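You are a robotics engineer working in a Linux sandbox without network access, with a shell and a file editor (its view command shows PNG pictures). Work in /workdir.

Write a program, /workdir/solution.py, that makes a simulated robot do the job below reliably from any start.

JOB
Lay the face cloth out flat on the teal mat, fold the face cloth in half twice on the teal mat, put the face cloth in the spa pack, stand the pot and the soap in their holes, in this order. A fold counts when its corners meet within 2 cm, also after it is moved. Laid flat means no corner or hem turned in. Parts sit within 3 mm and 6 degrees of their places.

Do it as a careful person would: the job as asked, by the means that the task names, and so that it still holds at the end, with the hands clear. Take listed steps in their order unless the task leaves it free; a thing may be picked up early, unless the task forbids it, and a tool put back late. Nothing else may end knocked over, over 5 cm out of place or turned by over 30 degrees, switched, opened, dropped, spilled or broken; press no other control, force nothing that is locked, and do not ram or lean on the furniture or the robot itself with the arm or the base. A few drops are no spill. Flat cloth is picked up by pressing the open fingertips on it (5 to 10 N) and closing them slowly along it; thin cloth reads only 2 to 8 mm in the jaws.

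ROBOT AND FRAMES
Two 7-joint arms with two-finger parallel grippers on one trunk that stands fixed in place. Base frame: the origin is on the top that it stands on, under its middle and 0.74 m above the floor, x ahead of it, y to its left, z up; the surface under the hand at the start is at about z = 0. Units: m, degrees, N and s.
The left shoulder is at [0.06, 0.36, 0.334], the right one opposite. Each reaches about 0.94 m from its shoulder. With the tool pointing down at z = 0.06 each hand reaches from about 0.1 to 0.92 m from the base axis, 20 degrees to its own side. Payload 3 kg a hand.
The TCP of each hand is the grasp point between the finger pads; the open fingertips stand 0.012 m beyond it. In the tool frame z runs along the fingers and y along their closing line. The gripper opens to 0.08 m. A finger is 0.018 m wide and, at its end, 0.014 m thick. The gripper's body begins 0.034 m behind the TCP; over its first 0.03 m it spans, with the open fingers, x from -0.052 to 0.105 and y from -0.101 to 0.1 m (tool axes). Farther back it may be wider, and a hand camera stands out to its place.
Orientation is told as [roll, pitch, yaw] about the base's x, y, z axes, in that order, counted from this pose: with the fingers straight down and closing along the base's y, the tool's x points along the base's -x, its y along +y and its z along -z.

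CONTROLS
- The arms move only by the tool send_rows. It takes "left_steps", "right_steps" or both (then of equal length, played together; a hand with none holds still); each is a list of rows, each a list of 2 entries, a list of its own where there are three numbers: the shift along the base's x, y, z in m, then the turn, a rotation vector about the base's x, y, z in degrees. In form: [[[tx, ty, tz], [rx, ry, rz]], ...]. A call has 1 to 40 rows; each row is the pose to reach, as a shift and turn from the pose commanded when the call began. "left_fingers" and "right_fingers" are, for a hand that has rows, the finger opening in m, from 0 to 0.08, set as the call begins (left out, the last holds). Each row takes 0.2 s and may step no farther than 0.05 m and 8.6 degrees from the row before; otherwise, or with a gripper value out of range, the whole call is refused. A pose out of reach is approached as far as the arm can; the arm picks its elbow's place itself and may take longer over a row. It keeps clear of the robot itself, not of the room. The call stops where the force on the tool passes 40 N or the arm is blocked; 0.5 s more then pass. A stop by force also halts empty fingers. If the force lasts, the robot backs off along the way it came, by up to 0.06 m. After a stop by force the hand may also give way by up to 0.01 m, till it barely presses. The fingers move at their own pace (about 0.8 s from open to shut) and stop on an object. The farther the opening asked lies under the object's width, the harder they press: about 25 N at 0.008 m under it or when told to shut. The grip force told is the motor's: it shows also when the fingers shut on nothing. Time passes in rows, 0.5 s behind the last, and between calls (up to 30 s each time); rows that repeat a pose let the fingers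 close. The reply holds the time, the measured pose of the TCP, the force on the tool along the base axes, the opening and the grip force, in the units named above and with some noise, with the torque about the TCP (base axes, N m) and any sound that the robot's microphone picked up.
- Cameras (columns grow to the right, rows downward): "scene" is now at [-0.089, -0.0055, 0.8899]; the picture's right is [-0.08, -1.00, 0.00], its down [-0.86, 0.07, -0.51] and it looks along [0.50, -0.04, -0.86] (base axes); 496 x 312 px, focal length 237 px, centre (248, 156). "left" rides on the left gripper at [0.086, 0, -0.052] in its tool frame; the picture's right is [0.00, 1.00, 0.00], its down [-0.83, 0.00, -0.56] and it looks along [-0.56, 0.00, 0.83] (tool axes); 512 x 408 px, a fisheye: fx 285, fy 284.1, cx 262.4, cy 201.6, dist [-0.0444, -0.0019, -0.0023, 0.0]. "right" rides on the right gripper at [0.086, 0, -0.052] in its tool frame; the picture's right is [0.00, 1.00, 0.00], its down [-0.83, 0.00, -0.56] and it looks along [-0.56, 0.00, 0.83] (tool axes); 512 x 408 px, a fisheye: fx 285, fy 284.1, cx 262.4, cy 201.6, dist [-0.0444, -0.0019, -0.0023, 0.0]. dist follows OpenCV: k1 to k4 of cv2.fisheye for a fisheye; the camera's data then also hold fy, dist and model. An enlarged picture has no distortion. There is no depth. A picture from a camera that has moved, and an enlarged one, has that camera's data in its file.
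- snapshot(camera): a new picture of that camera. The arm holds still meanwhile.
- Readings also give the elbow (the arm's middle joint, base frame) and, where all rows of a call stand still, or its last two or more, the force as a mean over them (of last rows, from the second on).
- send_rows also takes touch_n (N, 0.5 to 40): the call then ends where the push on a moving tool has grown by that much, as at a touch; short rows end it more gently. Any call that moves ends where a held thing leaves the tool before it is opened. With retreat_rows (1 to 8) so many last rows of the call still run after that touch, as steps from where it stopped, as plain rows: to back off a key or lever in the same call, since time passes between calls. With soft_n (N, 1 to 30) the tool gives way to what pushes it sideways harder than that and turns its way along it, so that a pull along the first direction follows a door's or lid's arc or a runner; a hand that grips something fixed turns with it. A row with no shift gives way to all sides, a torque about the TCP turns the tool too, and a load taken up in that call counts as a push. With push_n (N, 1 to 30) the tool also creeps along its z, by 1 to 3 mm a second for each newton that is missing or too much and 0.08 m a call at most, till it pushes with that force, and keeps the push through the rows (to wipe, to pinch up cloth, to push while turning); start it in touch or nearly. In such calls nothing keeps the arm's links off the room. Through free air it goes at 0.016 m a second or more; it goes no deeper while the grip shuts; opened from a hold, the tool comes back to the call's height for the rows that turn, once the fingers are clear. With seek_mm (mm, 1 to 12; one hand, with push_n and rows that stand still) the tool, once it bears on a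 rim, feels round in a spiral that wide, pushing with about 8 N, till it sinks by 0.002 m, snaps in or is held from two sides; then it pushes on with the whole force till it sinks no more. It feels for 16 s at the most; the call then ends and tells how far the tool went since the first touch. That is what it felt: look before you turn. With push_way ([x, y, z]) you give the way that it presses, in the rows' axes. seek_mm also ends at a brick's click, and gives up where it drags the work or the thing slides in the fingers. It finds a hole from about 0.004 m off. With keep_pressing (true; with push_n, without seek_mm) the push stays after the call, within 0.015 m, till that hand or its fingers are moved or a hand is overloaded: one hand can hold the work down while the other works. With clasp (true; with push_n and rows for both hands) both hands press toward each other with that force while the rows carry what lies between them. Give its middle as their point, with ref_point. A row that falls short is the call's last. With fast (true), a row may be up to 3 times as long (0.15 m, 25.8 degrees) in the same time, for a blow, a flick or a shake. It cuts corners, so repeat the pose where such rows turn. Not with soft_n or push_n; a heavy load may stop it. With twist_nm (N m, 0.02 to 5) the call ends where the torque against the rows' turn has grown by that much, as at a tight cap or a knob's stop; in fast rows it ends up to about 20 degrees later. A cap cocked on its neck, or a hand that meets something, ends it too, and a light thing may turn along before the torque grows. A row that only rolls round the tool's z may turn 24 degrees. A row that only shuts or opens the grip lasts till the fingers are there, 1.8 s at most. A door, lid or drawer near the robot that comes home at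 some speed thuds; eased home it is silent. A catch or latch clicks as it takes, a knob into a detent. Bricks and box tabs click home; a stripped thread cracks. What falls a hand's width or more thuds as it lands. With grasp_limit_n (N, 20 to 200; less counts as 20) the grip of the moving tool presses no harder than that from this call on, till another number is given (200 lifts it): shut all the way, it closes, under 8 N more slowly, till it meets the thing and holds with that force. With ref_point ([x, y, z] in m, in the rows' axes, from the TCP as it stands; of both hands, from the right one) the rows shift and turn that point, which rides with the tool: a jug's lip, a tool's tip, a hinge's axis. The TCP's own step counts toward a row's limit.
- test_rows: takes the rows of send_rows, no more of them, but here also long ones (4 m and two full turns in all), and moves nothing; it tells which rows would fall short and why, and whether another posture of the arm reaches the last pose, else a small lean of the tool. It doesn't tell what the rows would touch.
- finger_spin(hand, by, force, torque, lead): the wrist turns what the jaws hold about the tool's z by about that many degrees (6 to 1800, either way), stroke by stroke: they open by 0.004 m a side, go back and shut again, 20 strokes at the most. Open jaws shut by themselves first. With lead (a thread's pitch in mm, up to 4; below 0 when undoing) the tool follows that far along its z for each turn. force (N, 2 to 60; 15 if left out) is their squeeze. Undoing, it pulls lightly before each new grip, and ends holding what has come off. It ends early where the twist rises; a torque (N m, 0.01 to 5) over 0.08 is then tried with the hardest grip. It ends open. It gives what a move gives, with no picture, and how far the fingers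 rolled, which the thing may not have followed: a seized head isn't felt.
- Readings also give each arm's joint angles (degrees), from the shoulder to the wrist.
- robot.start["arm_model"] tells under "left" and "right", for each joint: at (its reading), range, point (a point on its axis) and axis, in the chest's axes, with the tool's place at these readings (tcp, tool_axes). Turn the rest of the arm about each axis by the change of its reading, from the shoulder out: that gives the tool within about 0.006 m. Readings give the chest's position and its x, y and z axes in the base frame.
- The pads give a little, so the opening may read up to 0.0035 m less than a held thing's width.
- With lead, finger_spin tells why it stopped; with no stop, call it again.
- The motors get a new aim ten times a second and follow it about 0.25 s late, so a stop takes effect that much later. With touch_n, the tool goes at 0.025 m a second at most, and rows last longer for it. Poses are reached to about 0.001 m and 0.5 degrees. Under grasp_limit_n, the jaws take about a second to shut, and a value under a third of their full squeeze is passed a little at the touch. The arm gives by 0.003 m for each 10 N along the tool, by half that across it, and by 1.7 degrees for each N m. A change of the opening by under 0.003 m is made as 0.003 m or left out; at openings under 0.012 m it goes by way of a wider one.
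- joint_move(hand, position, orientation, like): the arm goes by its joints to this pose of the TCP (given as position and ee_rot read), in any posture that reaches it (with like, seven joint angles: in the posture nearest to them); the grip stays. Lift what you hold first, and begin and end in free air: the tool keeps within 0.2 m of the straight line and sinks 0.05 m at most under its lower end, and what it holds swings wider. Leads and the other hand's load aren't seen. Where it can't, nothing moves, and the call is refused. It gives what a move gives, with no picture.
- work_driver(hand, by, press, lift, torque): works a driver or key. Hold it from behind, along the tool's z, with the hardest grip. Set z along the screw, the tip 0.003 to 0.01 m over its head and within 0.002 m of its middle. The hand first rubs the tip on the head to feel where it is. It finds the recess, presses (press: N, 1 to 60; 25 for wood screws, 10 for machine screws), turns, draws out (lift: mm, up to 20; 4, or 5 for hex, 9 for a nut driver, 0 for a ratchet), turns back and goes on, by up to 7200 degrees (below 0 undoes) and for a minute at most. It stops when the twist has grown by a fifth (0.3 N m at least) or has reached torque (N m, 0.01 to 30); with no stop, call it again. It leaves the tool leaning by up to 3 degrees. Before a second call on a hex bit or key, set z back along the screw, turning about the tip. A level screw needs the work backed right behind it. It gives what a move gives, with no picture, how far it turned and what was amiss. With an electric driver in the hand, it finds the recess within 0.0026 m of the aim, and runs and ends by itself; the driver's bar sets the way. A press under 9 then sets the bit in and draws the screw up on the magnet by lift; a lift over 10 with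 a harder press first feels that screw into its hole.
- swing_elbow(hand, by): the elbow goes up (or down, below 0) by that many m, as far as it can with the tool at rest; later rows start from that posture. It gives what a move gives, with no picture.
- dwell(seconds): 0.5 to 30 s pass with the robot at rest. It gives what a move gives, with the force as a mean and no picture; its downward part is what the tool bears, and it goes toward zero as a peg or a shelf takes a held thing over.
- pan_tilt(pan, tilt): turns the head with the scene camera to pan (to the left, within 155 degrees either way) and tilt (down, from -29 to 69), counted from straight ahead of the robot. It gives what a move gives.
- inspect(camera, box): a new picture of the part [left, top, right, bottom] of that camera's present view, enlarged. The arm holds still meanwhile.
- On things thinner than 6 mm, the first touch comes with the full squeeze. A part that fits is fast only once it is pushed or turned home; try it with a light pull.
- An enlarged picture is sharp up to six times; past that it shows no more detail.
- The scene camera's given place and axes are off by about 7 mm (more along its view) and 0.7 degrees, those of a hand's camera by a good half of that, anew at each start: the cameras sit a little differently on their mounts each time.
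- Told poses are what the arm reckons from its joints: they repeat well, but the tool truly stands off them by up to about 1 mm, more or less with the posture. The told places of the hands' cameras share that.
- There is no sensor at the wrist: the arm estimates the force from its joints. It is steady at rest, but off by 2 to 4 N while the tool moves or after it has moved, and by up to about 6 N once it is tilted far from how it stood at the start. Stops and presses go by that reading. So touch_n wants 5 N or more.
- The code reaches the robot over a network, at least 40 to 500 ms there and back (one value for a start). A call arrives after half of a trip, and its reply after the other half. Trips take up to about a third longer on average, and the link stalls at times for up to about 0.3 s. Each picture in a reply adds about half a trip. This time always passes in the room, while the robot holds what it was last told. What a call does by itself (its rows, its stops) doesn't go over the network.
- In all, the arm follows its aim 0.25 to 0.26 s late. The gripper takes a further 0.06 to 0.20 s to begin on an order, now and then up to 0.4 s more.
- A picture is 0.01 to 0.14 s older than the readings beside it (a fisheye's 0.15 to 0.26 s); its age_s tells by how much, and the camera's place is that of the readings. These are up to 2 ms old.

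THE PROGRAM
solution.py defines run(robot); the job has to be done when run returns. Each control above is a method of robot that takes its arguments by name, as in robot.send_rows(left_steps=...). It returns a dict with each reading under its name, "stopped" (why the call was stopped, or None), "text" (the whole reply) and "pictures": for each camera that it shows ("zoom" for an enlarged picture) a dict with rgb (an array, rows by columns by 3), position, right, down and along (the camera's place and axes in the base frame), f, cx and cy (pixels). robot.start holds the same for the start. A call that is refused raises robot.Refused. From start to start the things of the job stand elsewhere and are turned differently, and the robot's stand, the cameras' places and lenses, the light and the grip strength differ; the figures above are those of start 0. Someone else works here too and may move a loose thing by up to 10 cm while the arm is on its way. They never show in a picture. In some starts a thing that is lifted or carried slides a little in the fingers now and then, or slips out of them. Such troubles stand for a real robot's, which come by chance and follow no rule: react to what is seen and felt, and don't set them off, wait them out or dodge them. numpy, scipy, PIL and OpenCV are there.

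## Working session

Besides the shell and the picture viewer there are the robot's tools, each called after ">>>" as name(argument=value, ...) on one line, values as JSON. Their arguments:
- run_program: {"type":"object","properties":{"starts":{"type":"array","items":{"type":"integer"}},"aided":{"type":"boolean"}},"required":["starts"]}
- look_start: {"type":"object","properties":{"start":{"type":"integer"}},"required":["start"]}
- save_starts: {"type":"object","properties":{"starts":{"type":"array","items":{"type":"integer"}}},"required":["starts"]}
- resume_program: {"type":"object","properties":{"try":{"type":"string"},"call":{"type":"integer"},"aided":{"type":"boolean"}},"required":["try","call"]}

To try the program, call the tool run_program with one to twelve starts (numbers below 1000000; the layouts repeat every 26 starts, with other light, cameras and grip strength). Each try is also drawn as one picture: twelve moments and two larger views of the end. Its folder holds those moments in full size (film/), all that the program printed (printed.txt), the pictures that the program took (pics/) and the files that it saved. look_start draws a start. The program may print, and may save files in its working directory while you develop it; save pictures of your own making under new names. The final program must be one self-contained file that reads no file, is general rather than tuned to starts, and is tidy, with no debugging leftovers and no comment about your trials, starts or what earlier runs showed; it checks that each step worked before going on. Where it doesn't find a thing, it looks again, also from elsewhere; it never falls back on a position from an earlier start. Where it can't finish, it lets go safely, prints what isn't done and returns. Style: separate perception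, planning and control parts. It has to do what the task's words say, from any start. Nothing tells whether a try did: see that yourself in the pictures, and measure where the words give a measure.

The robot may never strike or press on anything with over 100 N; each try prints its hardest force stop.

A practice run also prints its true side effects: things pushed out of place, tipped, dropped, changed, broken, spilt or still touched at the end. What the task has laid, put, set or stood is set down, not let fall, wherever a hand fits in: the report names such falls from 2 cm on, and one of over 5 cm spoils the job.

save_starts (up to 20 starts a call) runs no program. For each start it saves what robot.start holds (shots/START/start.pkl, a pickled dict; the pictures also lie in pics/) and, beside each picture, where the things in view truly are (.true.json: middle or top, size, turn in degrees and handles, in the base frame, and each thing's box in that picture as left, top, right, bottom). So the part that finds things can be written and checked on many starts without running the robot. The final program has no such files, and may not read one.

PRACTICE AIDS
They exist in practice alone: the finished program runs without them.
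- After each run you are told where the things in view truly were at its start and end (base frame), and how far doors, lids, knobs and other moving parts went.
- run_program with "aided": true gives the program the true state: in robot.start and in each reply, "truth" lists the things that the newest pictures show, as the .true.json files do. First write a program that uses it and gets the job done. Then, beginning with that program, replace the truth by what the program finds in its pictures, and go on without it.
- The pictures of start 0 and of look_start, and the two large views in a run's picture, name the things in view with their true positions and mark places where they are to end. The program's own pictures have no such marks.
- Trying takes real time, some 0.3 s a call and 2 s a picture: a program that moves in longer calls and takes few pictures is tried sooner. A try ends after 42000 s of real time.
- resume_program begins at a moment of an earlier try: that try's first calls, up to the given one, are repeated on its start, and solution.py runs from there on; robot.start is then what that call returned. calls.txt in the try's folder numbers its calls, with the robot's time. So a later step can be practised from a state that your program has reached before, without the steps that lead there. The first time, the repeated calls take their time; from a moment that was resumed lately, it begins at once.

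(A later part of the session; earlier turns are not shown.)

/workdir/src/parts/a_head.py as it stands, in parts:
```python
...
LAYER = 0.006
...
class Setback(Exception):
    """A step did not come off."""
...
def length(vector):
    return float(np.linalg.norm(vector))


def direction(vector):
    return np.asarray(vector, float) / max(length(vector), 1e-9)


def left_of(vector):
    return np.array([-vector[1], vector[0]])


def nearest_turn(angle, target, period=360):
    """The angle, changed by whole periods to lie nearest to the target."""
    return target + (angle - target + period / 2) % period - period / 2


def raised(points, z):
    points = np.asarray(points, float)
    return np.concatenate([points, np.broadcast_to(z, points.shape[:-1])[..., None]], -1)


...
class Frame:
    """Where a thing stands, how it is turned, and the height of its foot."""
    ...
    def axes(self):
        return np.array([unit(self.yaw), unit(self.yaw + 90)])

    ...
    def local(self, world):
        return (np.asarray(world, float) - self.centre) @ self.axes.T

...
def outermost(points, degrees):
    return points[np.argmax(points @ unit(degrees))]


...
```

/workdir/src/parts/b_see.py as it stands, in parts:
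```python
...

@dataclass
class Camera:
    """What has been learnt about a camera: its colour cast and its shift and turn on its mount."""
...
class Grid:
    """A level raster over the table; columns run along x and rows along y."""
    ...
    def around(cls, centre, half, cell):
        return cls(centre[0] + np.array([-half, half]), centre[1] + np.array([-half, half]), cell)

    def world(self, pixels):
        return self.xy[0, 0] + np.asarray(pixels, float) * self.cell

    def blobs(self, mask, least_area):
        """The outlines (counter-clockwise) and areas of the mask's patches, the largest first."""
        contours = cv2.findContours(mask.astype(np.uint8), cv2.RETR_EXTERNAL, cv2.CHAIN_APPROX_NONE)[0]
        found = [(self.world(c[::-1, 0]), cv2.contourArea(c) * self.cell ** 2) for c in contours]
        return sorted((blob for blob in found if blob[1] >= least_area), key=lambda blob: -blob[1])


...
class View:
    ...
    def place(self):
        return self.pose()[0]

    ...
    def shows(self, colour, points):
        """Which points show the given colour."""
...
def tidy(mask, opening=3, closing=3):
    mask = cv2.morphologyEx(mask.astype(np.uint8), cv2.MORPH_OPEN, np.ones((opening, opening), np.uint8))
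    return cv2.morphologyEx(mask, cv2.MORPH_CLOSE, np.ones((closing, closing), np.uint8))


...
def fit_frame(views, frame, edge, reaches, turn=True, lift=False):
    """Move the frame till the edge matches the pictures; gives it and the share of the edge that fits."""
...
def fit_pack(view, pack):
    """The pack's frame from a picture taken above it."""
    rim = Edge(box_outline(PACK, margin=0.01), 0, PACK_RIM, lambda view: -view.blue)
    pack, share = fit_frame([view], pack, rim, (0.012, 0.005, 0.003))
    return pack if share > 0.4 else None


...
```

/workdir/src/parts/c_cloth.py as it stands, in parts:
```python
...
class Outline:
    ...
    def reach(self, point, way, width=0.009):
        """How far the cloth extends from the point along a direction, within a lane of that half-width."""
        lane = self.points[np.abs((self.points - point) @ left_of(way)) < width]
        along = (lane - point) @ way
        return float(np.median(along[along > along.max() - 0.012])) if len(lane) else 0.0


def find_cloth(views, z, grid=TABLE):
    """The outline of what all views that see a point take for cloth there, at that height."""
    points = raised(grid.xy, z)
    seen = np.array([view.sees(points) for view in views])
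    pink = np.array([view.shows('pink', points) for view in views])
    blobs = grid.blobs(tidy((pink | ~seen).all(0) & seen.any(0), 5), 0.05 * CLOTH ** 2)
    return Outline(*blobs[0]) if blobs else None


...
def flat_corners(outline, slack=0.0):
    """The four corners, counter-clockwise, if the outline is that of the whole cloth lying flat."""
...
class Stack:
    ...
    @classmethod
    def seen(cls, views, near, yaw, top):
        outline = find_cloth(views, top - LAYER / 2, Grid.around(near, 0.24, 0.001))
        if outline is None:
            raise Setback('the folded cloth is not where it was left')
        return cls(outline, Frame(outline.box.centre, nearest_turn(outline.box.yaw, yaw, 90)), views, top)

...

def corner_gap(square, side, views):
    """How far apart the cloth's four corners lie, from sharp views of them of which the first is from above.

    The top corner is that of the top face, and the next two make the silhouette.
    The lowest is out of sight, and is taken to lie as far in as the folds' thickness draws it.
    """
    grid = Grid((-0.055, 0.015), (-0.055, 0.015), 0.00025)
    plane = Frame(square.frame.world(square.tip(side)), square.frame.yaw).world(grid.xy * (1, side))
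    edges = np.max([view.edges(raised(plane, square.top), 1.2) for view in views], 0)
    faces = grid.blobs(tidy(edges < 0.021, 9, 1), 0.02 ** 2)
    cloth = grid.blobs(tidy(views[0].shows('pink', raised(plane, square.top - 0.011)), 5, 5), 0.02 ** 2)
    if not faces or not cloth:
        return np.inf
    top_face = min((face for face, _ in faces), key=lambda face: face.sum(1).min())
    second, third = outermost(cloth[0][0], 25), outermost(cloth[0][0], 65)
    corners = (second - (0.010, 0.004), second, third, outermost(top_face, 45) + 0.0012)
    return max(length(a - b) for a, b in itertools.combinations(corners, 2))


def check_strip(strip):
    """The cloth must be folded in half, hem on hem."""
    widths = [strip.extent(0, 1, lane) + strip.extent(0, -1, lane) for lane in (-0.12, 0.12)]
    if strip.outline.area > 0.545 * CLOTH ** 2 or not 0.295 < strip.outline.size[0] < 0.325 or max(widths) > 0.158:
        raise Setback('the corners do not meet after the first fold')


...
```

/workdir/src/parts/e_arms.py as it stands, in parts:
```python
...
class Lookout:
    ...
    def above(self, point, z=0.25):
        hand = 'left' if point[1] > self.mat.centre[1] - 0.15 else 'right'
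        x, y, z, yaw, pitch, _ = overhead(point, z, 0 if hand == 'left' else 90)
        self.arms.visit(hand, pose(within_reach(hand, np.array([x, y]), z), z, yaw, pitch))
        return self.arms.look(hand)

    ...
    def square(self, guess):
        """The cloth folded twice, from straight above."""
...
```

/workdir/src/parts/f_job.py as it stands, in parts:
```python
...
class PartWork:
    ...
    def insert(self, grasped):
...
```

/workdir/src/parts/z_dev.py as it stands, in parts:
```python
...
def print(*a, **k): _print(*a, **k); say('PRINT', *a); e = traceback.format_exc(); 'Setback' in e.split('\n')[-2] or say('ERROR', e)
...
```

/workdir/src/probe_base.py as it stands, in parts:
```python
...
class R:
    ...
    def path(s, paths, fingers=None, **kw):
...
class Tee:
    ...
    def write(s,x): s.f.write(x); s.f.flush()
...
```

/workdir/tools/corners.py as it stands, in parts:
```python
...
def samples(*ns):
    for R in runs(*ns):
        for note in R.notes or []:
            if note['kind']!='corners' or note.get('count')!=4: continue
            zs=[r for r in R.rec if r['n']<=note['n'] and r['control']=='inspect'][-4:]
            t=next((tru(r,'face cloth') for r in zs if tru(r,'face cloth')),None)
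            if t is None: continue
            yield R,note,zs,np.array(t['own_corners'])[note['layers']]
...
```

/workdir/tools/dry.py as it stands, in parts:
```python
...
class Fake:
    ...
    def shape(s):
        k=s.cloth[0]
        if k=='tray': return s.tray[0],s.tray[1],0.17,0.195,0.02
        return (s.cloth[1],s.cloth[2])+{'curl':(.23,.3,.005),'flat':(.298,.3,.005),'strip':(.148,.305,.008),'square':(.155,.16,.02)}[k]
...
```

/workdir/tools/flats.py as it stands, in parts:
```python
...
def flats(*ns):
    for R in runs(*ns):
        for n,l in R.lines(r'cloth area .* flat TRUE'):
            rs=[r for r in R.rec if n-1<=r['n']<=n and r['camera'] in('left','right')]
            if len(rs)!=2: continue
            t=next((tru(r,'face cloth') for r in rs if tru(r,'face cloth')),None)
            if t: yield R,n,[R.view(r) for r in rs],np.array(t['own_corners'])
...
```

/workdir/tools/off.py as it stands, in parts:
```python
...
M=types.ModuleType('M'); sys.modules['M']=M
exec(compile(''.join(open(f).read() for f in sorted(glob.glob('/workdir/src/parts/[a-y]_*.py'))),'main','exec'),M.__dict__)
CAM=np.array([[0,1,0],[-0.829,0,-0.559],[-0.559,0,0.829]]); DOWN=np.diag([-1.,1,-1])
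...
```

```bash
cd /workdir && cp -r src/parts src/parts37 && python3 - <<'E'
import re
def sub(f,a,b,n=1):
    p='/workdir/src/parts/'+f; s=open(p).read(); assert s.count(a)>=1,(f,a); open(p,'w').write(s.replace(a,b) if n==0 else s.replace(a,b,n))
def block(f,start,end,new):
    p='/workdir/src/parts/'+f; s=open(p).read(); i=s.index(start); j=s.index(end,i); open(p,'w').write(s[:i]+new+s[j:])
sub('b_see.py',"""    pack, share = fit_frame([view], pack, rim, (0.012, 0.005, 0.003))
    return pack if share > 0.4 else None""","""    fitted, share = fit_frame([view], pack, rim, (0.012, 0.005, 0.003))
    return fitted if share > 0.2 else pack""")
block('c_cloth.py','def corner_gap','def check_strip','''def silhouette_tips(grid, mask):
    """The corners of the patch in the mask that point along the grid's diagonal."""
    for outline, _ in grid.blobs(tidy(mask), 0.02 ** 2)[:1]:
        ring = cv2.approxPolyDP(np.float32(outline * 1000), 0.45, True)[:, 0] / 1000
        for before, tip, after in zip(np.roll(ring, 1, 0), ring, np.roll(ring, -1, 0)):
            into, out = direction(tip - before), direction(after - tip)
            is_inside = (tip > grid.xy[0, 0] + 0.01).all() and (tip < grid.xy[-1, -1] - 0.002).all()
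            if is_inside and into @ out < 0.7 and left_of(into) @ out > 0 and (into - out).min() > -0.1:
                yield tip


def meeting_points(rays):
    """Where rays from different views meet, with the height. A ray is its view's number, its foot and its slope."""
    numbers, feet, slopes = map(np.array, zip(*rays))
    heights = np.arange(-0.002, 0.03, 0.00025)
    places = feet + slopes * heights[:, None, None]
    misses = np.linalg.norm(places[:, :, None] - places[:, None], axis=-1)
    nearness = np.maximum(1 - misses / 0.0022, 0) * (numbers[:, None] != numbers)
    while nearness.sum(2).max() > 0.5:
        level, ray = np.unravel_index(nearness.sum(2).argmax(), nearness.shape[:2])
        bundle = np.append(np.flatnonzero(nearness[level, ray] > 0.2), ray)
        yield np.append(places[level, bundle].mean(0), heights[level])
        nearness[:, bundle] = nearness[:, :, bundle] = 0


class Corners:
    """The cloth's corners where they lie on one another, from sharp views of which the first is from above.

    They are told along the hems and away from the second crease, with their heights over the ground.
    """
    GRID = Grid((-0.055, 0.025), (-0.055, 0.025), 0.00025)

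    def __init__(self, square, side, views):
        frame, ground = Frame(square.frame.world(square.tip(side)), square.frame.yaw), square.frame.z
        plane = frame.world(self.GRID.xy * (1, side))
        rays = [(number, tip, (frame.local(view.place[:2]) * (1, side) - tip) / (view.place[2] - ground))
                for number, view in enumerate(views)
                for tip in silhouette_tips(self.GRID, view.shows('pink', raised(plane, ground)))]
        edges = np.max([view.edges(raised(plane, square.top), 1.2) for view in views], 0)
        faces = [face for face, _ in self.GRID.blobs(tidy(edges < 0.021, 9, 1), 0.02 ** 2)]
        self.standing_out = list(meeting_points(rays)) if rays else []
        if not faces or not self.standing_out:
            raise Setback('the corners cannot be made out')
        self.from_above = [tip + slope * 2 * LAYER for number, tip, slope in rays if number == 0]
        self.from_above.append(outermost(min(faces, key=lambda face: face.sum(1).min()), 45) + 0.0015)

    @property
    def second(self):
        """The corner that is taken for that of the second layer."""
        low = [corner for corner in self.standing_out if corner[2] < 2.35 * LAYER]
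        return max(low or self.standing_out, key=lambda corner: corner[0])

    @property
    def rest_on_lowest_layer(self):
        """Whether the second corner stands one layer high, so that the hidden layer is neither gone nor doubled."""
        return 1.35 * LAYER < self.second[2] < 2.35 * LAYER

    def gap(self, hidden):
        """How far apart they lie. A lowest corner that is out of sight is taken to lie that far in from the second."""
        points = self.from_above + [corner[:2] for corner in self.standing_out]
        if min(corner[2] for corner in self.standing_out) > 1.25 * LAYER:
            points.append(self.second[:2] - hidden)
        return max(length(a - b) for a in points for b in points)


''')
sub('c_cloth.py','''def find_cloth(views''','''def find_cloth(views''')
sub('c_cloth.py','''@dataclass
class Stack:''','''def warp(outline, corners):
    """The way in which the flat cloth's hems bow out: two of them bulge and the other two are hollow."""
    bows = np.zeros(2)
    for a, b in zip(corners, np.roll(corners, -1, 0)):
        out = -left_of(direction(b - a))
        bows += out * outline.reach((a + b) / 2, out, 0.07)
    return bows


@dataclass
class Stack:''')
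sub('c_cloth.py',"Frame(outline.box.centre, nearest_turn(outline.box.yaw, yaw, 90)), views, top)","Frame(outline.box.centre, nearest_turn(outline.box.yaw, yaw, 90), guess.z), views, top)")
sub('c_cloth.py',"""    def seen(cls, views, near, yaw, top):
        outline = find_cloth(views, top - LAYER / 2, Grid.around(near, 0.24, 0.001))""","""    def seen(cls, views, guess, layers):
        top = guess.z + layers * LAYER - 0.001
        outline = find_cloth(views, top - LAYER / 2, Grid.around(guess.centre, 0.24, 0.001))""")
sub('c_cloth.py',"nearest_turn(outline.box.yaw, yaw, 90), guess.z)","nearest_turn(outline.box.yaw, guess.yaw, 90), guess.z)")
E
cat > /tmp/a.py <<'E'
import sys; sys.path.insert(0,'/workdir/tools')
from flats import *
W=[]
for R,n,views,c in flats(27,31,32,34,35,37):
    o=M.find_cloth(views,0.005,M.Grid.around(c[:,:2].mean(0),0.26,0.001)); k=M.flat_corners(o)
    if k is None: continue
    w=M.warp(o,k); a=M.direction(c[2,:2]+c[3,:2]-c[0,:2]-c[1,:2]); b=M.direction(c[2,:2]+c[1,:2]-c[0,:2]-c[3,:2]); m=(o.points.mean(0)-k.mean(0))*4
    W.append((w@a,w@b,m@a,m@b))
W=np.array(W)*1000; print(len(W),W.mean(0),W.std(0),W.min(0)); print(np.sort(W[:,1]).round(1)[:12])
E
python3 /tmp/a.py
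cat > tools/gaps.py <<'E'
import sys; sys.path.insert(0,'/workdir/tools')
from off import *
from corners import samples
class Sq:
    def __init__(s,note):
        z=0.004 if note['top']>0.025 else 0.0; s.top=z+0.023; s.frame=M.Frame(np.array(note['centre']),note['yaw'],z); s.t=s.frame.local(note['tips']['left'])
    def tip(s,side): return s.t
for where,hid in(('pack',(0.010,0.004)),('mat',(0.004,0.008))):
    E=[]
    for R,note,zs,q in samples(*map(int,sys.argv[1].split(','))):
        if (note['top']<0.025)==(where=='pack'): continue
        sq=Sq(note); side=note['hands']['left']; S=max(M.length(a[:2]-b[:2]) for a in q for b in q)*1000
        try: c=M.Corners(sq,side,[R.view(r) for r in zs])
        except M.Setback: print(R.start,'unreadable',S); continue
        g=c.gap(hid)*1000; d=np.round((q[:,:2]-q[1,:2])@sq.frame.axes.T*(1,-1 if side<0 else 1)*1000).astype(int)
        if S<45: E.append(g-S)
        print('%s %d n%-3d S %4.1f est %4.1f rest %d h2 %4.1f heights %-24s x %s u %s'%(where,R.start,note['n'],S,g,c.rest_on_lowest_layer,c.second[2]*1000,sorted(round(k[2]*1000) for k in c.standing_out),d[:,0],d[:,1]))
    print(where,np.mean(E),np.std(E))
E
python3 tools/gaps.py 34,35,37
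```

```text
109 [16.30071188  9.5465818  12.07005949  6.83150502] [4.49386613 3.98873398 5.39617885 5.10973794] [ 5.93627751  0.37018483 -0.57804875 -4.88981923]
[0.4 1.8 2.7 3.2 3.4 3.6 3.7 4.  4.  4.3 4.5 4.6]
pack 130 n209 S 35.4 est 24.4 rest 0 h2  7.0 heights [7, 9, 19]               x [-12   0  -1   6] u [-9  0 24  3]
pack 131 n221 S 50.5 est 26.3 rest 1 h2 12.0 heights [6, 12]                  x [-45   0   2   0] u [ -3   0 -15 -27]
pack 132 n218 S 19.9 est 14.1 rest 0 h2  7.8 heights [8, 14]                  x [-11   0 -11 -10] u [-16   0   4  -9]
pack 133 n217 S 20.6 est 20.3 rest 0 h2  5.2 heights [5]                      x [-13   0  -6  -5] u [-10   0  -3 -20]
pack 134 n268 S 29.4 est 23.0 rest 0 h2 15.3 heights [15]                     x [-21   0  -6  -3] u [  1   0  -2 -22]
pack 135 n221 S 33.0 est 27.2 rest 1 h2 12.0 heights [10, 12]                 x [-6  0 -3  1] u [-10   0  23   7]
pack 136 n244 S 38.9 est 37.6 rest 1 h2 13.5 heights [7, 13, 14]              x [-12   0  10  21] u [-10   0 -13 -32]
pack 139 n214 S 27.2 est 14.2 rest 0 h2  6.5 heights [7]                      x [-26   0  -5  -8] u [ -8   0  -1 -13]
pack 142 n213 S 38.6 est 38.3 rest 0 h2  6.5 heights [1, 7, 8]                x [-17   0 -16  -6] u [ 9  0 35  1]
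pack 156 n178 S 17.0 est 16.6 rest 0 h2  6.5 heights [7, 13]                  x [-14   0  -4  -5] u [-2  0 12 -4]
pack 158 n169 S 21.0 est 16.5 rest 0 h2  6.5 heights [7]                      x [-18   0  -1  -1] u [ -4   0   0 -17]
pack 160 n193 S 21.6 est 16.7 rest 0 h2  6.8 heights [7]                      x [-16   0  -1  -1] u [ -2   0  -2 -17]
pack 161 n175 S 17.7 est 18.0 rest 1 h2  9.2 heights [9, 17]                  x [-12   0 -11 -10] u [  1   0   2 -14]
pack 166 n185 S 16.0 est 14.7 rest 0 h2  7.8 heights [8, 17]                  x [-15   0  -6  -9] u [-5  0  8 -6]
pack 168 n170 S 20.6 est 17.1 rest 1 h2  8.5 heights [8]                      x [-20   0  -1  -7] u [ -3   0  -1 -16]
pack 183 n319 S 12.0 est 16.8 rest 1 h2 10.0 heights [10, 16, 25]             x [-6  0  6 -4] u [-3  0  0  2]
pack 184 n164 S 23.1 est 23.4 rest 1 h2 11.2 heights [5, 11, 17]              x [ -6   0 -14 -11] u [ 5  0 18 -1]
pack 185 n176 S 27.5 est 27.6 rest 1 h2 12.2 heights [6, 12, 15, 23]          x [-12   0 -16  -9] u [ 5  0 22  7]
pack 185 n352 S 28.8 est 29.2 rest 1 h2 12.8 heights [6, 13, 18, 24]          x [-14   0  -4   3] u [  9   0   3 -14]
pack 185 n538 S 32.6 est 17.9 rest 0 h2 15.8 heights [16, 26]                 x [-28   0  -5   0] u [-16   0   2 -13]
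pack 186 n471 S 19.2 est 19.1 rest 1 h2  9.5 heights [10, 18]                 x [ -6   0 -11  -8] u [ -1   0   8 -11]
pack 187 n146 S 19.9 est 20.7 rest 1 h2 12.0 heights [12, 19, 22]             x [-9  0 -5  3] u [ -9   0   2 -17]
pack 187 n309 S 36.4 est 31.0 rest 0 h2  8.0 heights [8, 11, 22]              x [-5  0 -4 -2] u [-10   0  27  15]
pack 189 n367 S 69.9 est  5.4 rest 0 h2  1.5 heights [2, 17]                  x [-65   0  -2   2] u [-18   0   2   1]
pack 190 n148 S 14.6 est 15.5 rest 1 h2 11.8 heights [6, 12]                  x [-8  0 -7 -4] u [ 5  0  3 -9]
pack 191 n149 S 17.7 est 36.5 rest 1 h2 11.5 heights [-2, 8, 12, 19]          x [-15   0 -13 -10] u [ 3  0 11 -7]
pack 191 n409 S 16.2 est 19.3 rest 1 h2 11.2 heights [3, 11, 16]              x [-10   0 -13 -15] u [ 1  0  5 -6]
pack 192 n147 S 15.3 est 14.2 rest 1 h2  8.8 heights [9, 13]                  x [-15   0  -9  -9] u [ 2  0  5 -9]
pack 194 n149 S 14.8 est 15.3 rest 1 h2 10.2 heights [4, 10, 17]              x [-13   0 -12 -11] u [  3   0   2 -10]
pack -1.8473923260363714 6.096012630592848
mat 130 n180 S 36.4 est 20.2 rest 0 h2  6.0 heights [6, 10, 20]              x [-9  0 -1  2] u [-15   0  20   2]
mat 131 n192 S 17.5 est 13.8 rest 0 h2  6.8 heights [7, 20]                  x [-7  0  5 -3] u [-16   0  -7 -11]
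mat 132 n189 S 25.1 est 25.9 rest 0 h2  6.8 heights [2, 7, 14]               x [  0   0  -6 -12] u [-17   0   4   5]
mat 133 n188 S 21.1 est 20.9 rest 0 h2  5.2 heights [5]                      x [-5  0  1 -2] u [-16   0  -6 -21]
mat 134 n239 S 19.4 est 22.0 rest 0 h2 16.0 heights [16]                     x [-11   0  -2  -4] u [-11   0  -4 -19]
mat 135 n192 S 30.0 est 29.0 rest 1 h2  9.5 heights [10, 12]                 x [-7  0 -3 -2] u [-9  0 21  7]
mat 136 n215 S 18.9 est 12.8 rest 1 h2 13.5 heights [6, 14, 19]              x [-5  0 11  8] u [-17   0  -7  -6]
mat 137 n197 S 67.0 est 12.2 rest 0 h2  6.8 heights [7]                      x [-11   0   6   0] u [-12   0 -44 -67]
mat 139 n185 S 21.9 est 10.3 rest 0 h2  6.5 heights [7, 15]                  x [ -9   0   0 -10] u [-16   0   4   1]
mat 140 n181 S 65.0 est 29.8 rest 0 h2  6.0 heights [6]                      x [-13   0   0  -2] u [-10   0 -11 -65]
mat 142 n184 S 36.1 est 48.1 rest 0 h2  7.0 heights [7, 25]                  x [-13   0  -1  -3] u [ -8   0   2 -34]
mat 156 n136 S 14.3 est 12.8 rest 0 h2  7.8 heights [8]                      x [-10   0   0   4] u [-4  0 -2 -8]
mat 157 n142 S 71.7 est 10.4 rest 1 h2  9.5 heights [10]                     x [-8  0  2  6] u [ -7   0   3 -69]
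mat 158 n127 S 17.7 est 14.0 rest 1 h2  8.2 heights [8]                      x [-11   0   1  -6] u [-12   0   1 -10]
mat 160 n151 S 17.2 est  9.0 rest 0 h2 17.2 heights [17]                     x [-7  0  3  4] u [-13   0   1  -8]
mat 161 n133 S 11.7 est 12.2 rest 1 h2 11.2 heights [11]                     x [-2  0  0 -4] u [-11   0   0 -11]
mat 164 n122 S 62.0 est 16.3 rest 0 h2  7.8 heights [8]                      x [-11   0  -3   3] u [ -6   0   0 -61]
mat 166 n143 S 18.0 est 15.1 rest 1 h2 11.5 heights [12, 20]                 x [-8  0 -2 -5] u [-10   0   7  -5]
mat 168 n128 S 14.1 est 22.6 rest 1 h2 10.0 heights [10]                     x [-4  0  3  0] u [-14   0  -3 -13]
mat 182 n346 S 19.3 est 19.8 rest 1 h2 11.2 heights [11, 21]                 x [-6  0  4 10] u [-6  0 11 -7]
mat 182 n369 S 19.2 est 20.0 rest 1 h2 11.2 heights [11, 21]                 x [-6  0  4 11] u [-6  0 11 -7]
mat 182 n392 S 19.2 est 19.8 rest 1 h2 11.0 heights [11, 20]                 x [-6  0  4 11] u [-6  0 11 -7]
mat 183 n127 S 34.4 est 36.6 rest 0 h2  7.8 heights [8, 16]                  x [-9  0 -2  3] u [ -1   0  12 -22]
mat 183 n150 S 34.5 est 36.3 rest 0 h2 17.2 heights [17]                     x [-9  0 -2  4] u [ -1   0  12 -22]
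mat 183 n173 S 34.5 est 36.3 rest 1 h2  8.2 heights [8, 16]                  x [-9  0 -2  4] u [ -1   0  12 -22]
mat 183 n282 S 23.6 est 23.4 rest 0 h2  4.2 heights [4, 9, 16, 23]           x [  4   0   0 -10] u [-9  0  6 10]
mat 184 n127 S 16.5 est 16.4 rest 0 h2  4.0 heights [4, 10, 16]              x [ 2  0 -2 -3] u [-10   0   6  -4]
mat 185 n139 S 18.1 est 18.0 rest 1 h2 10.2 heights [10, 18, 24]             x [-1  0  2  5] u [-8  0 10 -6]
mat 185 n315 S 19.1 est 15.7 rest 0 h2  2.5 heights [3, 17, 20]              x [13  0  9 13] u [-14   0   1  -8]
mat 185 n501 S 16.1 est 16.1 rest 0 h2 18.5 heights [19]                     x [-7  0  0  2] u [ -4   0   4 -12]
mat 186 n253 S 19.4 est 20.0 rest 1 h2  8.8 heights [4, 9, 15]               x [-3  0 -3 -7] u [ 5  0 19  1]
mat 186 n276 S 19.4 est 20.2 rest 1 h2 10.2 heights [3, 10, 14]              x [-3  0 -3 -7] u [ 5  0 19  1]
mat 186 n299 S 19.4 est 19.9 rest 1 h2  9.5 heights [4, 10, 14]              x [-3  0 -3 -7] u [ 5  0 19  1]
mat 186 n431 S 15.3 est 15.8 rest 1 h2 11.0 heights [11, 18, 22]             x [-2  0  3  3] u [ -8   0  -3 -15]
mat 187 n109 S 13.0 est 20.8 rest 0 h2 25.2 heights [18, 25]                 x [-7  0  3  4] u [ -5   0   0 -12]
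mat 187 n272 S 19.4 est 14.9 rest 0 h2 15.8 heights [16]                     x [-5  0  7  6] u [-3  0 12 -1]
mat 189 n117 S 34.1 est 38.6 rest 0 h2 18.8 heights [19]                     x [-6  0  3 -2] u [  3   0  19 -15]
mat 189 n140 S 32.1 est 35.9 rest 0 h2 19.0 heights [19]                     x [-6  0  3 -2] u [  3   0  19 -13]
mat 189 n163 S 32.1 est 35.6 rest 0 h2 18.8 heights [19]                     x [-6  0  3 -2] u [  3   0  19 -13]
mat 189 n330 S 11.2 est 10.6 rest 1 h2  8.8 heights [9, 16]                  x [-4  0 -2  1] u [-9  0  2  1]
mat 190 n111 S 15.0 est 14.2 rest 0 h2  4.8 heights [5, 18, 20]              x [5 0 4 9] u [ -9   0   0 -12]
mat 190 n312 S 19.0 est 22.6 rest 1 h2 12.0 heights [12]                     x [-5  0  0  0] u [ -9   0  -4 -19]
mat 190 n335 S 19.0 est 22.1 rest 1 h2 12.5 heights [12]                     x [-5  0  0  0] u [ -9   0  -4 -19]
mat 190 n358 S 19.0 est 22.3 rest 1 h2 13.0 heights [13]                     x [-5  0  0  0] u [ -9   0  -4 -19]
mat 191 n112 S 14.1 est 15.8 rest 1 h2 11.5 heights [12, 19, 24]             x [-4  0 -2  0] u [-6  0  7 -7]
mat 191 n244 S 24.4 est 27.9 rest 1 h2 11.0 heights [11]                     x [-12   0  -1   2] u [ -3   0   0 -23]
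mat 191 n267 S 24.4 est 27.9 rest 1 h2 10.2 heights [10, 28]                 x [-12   0  -1   2] u [ -3   0   0 -23]
mat 191 n372 S 11.7 est 12.7 rest 1 h2 12.8 heights [13]                     x [ 0  0 -4 -4] u [-11   0   0  -8]
mat 192 n110 S 14.0 est 22.2 rest 0 h2 18.5 heights [15, 19]                 x [-4  0  1  2] u [ -8   0   2 -12]
mat 192 n255 S 21.2 est 19.6 rest 1 h2 14.0 heights [7, 14]                  x [-7  0  0  1] u [-8  0 12 -8]
mat 192 n278 S 21.2 est 20.5 rest 0 h2  7.8 heights [8, 14]                  x [-7  0  0  1] u [-8  0 12 -8]
mat 192 n301 S 21.2 est 19.6 rest 1 h2 14.0 heights [14]                     x [-7  0  0  2] u [-8  0 12 -8]
mat 192 n452 S 21.4 est 23.1 rest 1 h2  8.2 heights [8, 14, 20]              x [-4  0  4  4] u [ -8   0  -2 -21]
mat 194 n112 S 18.4 est 16.3 rest 0 h2  7.5 heights [8, 16, 20]              x [-7  0  4  7] u [ -2   0   0 -14]
mat 194 n266 S 26.2 est 28.0 rest 0 h2 14.2 heights [14]                     x [-12   0   7 -11] u [ -7   0   3 -16]
mat 194 n289 S 21.5 est 20.9 rest 1 h2 13.5 heights [14]                     x [-12   0   7  -4] u [ -7   0   3 -15]
mat 194 n312 S 21.5 est 20.8 rest 1 h2 12.8 heights [13]                     x [-12   0   7  -3] u [ -7   0   3 -16]
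mat 0.25121745014465163 4.472976974404864
```

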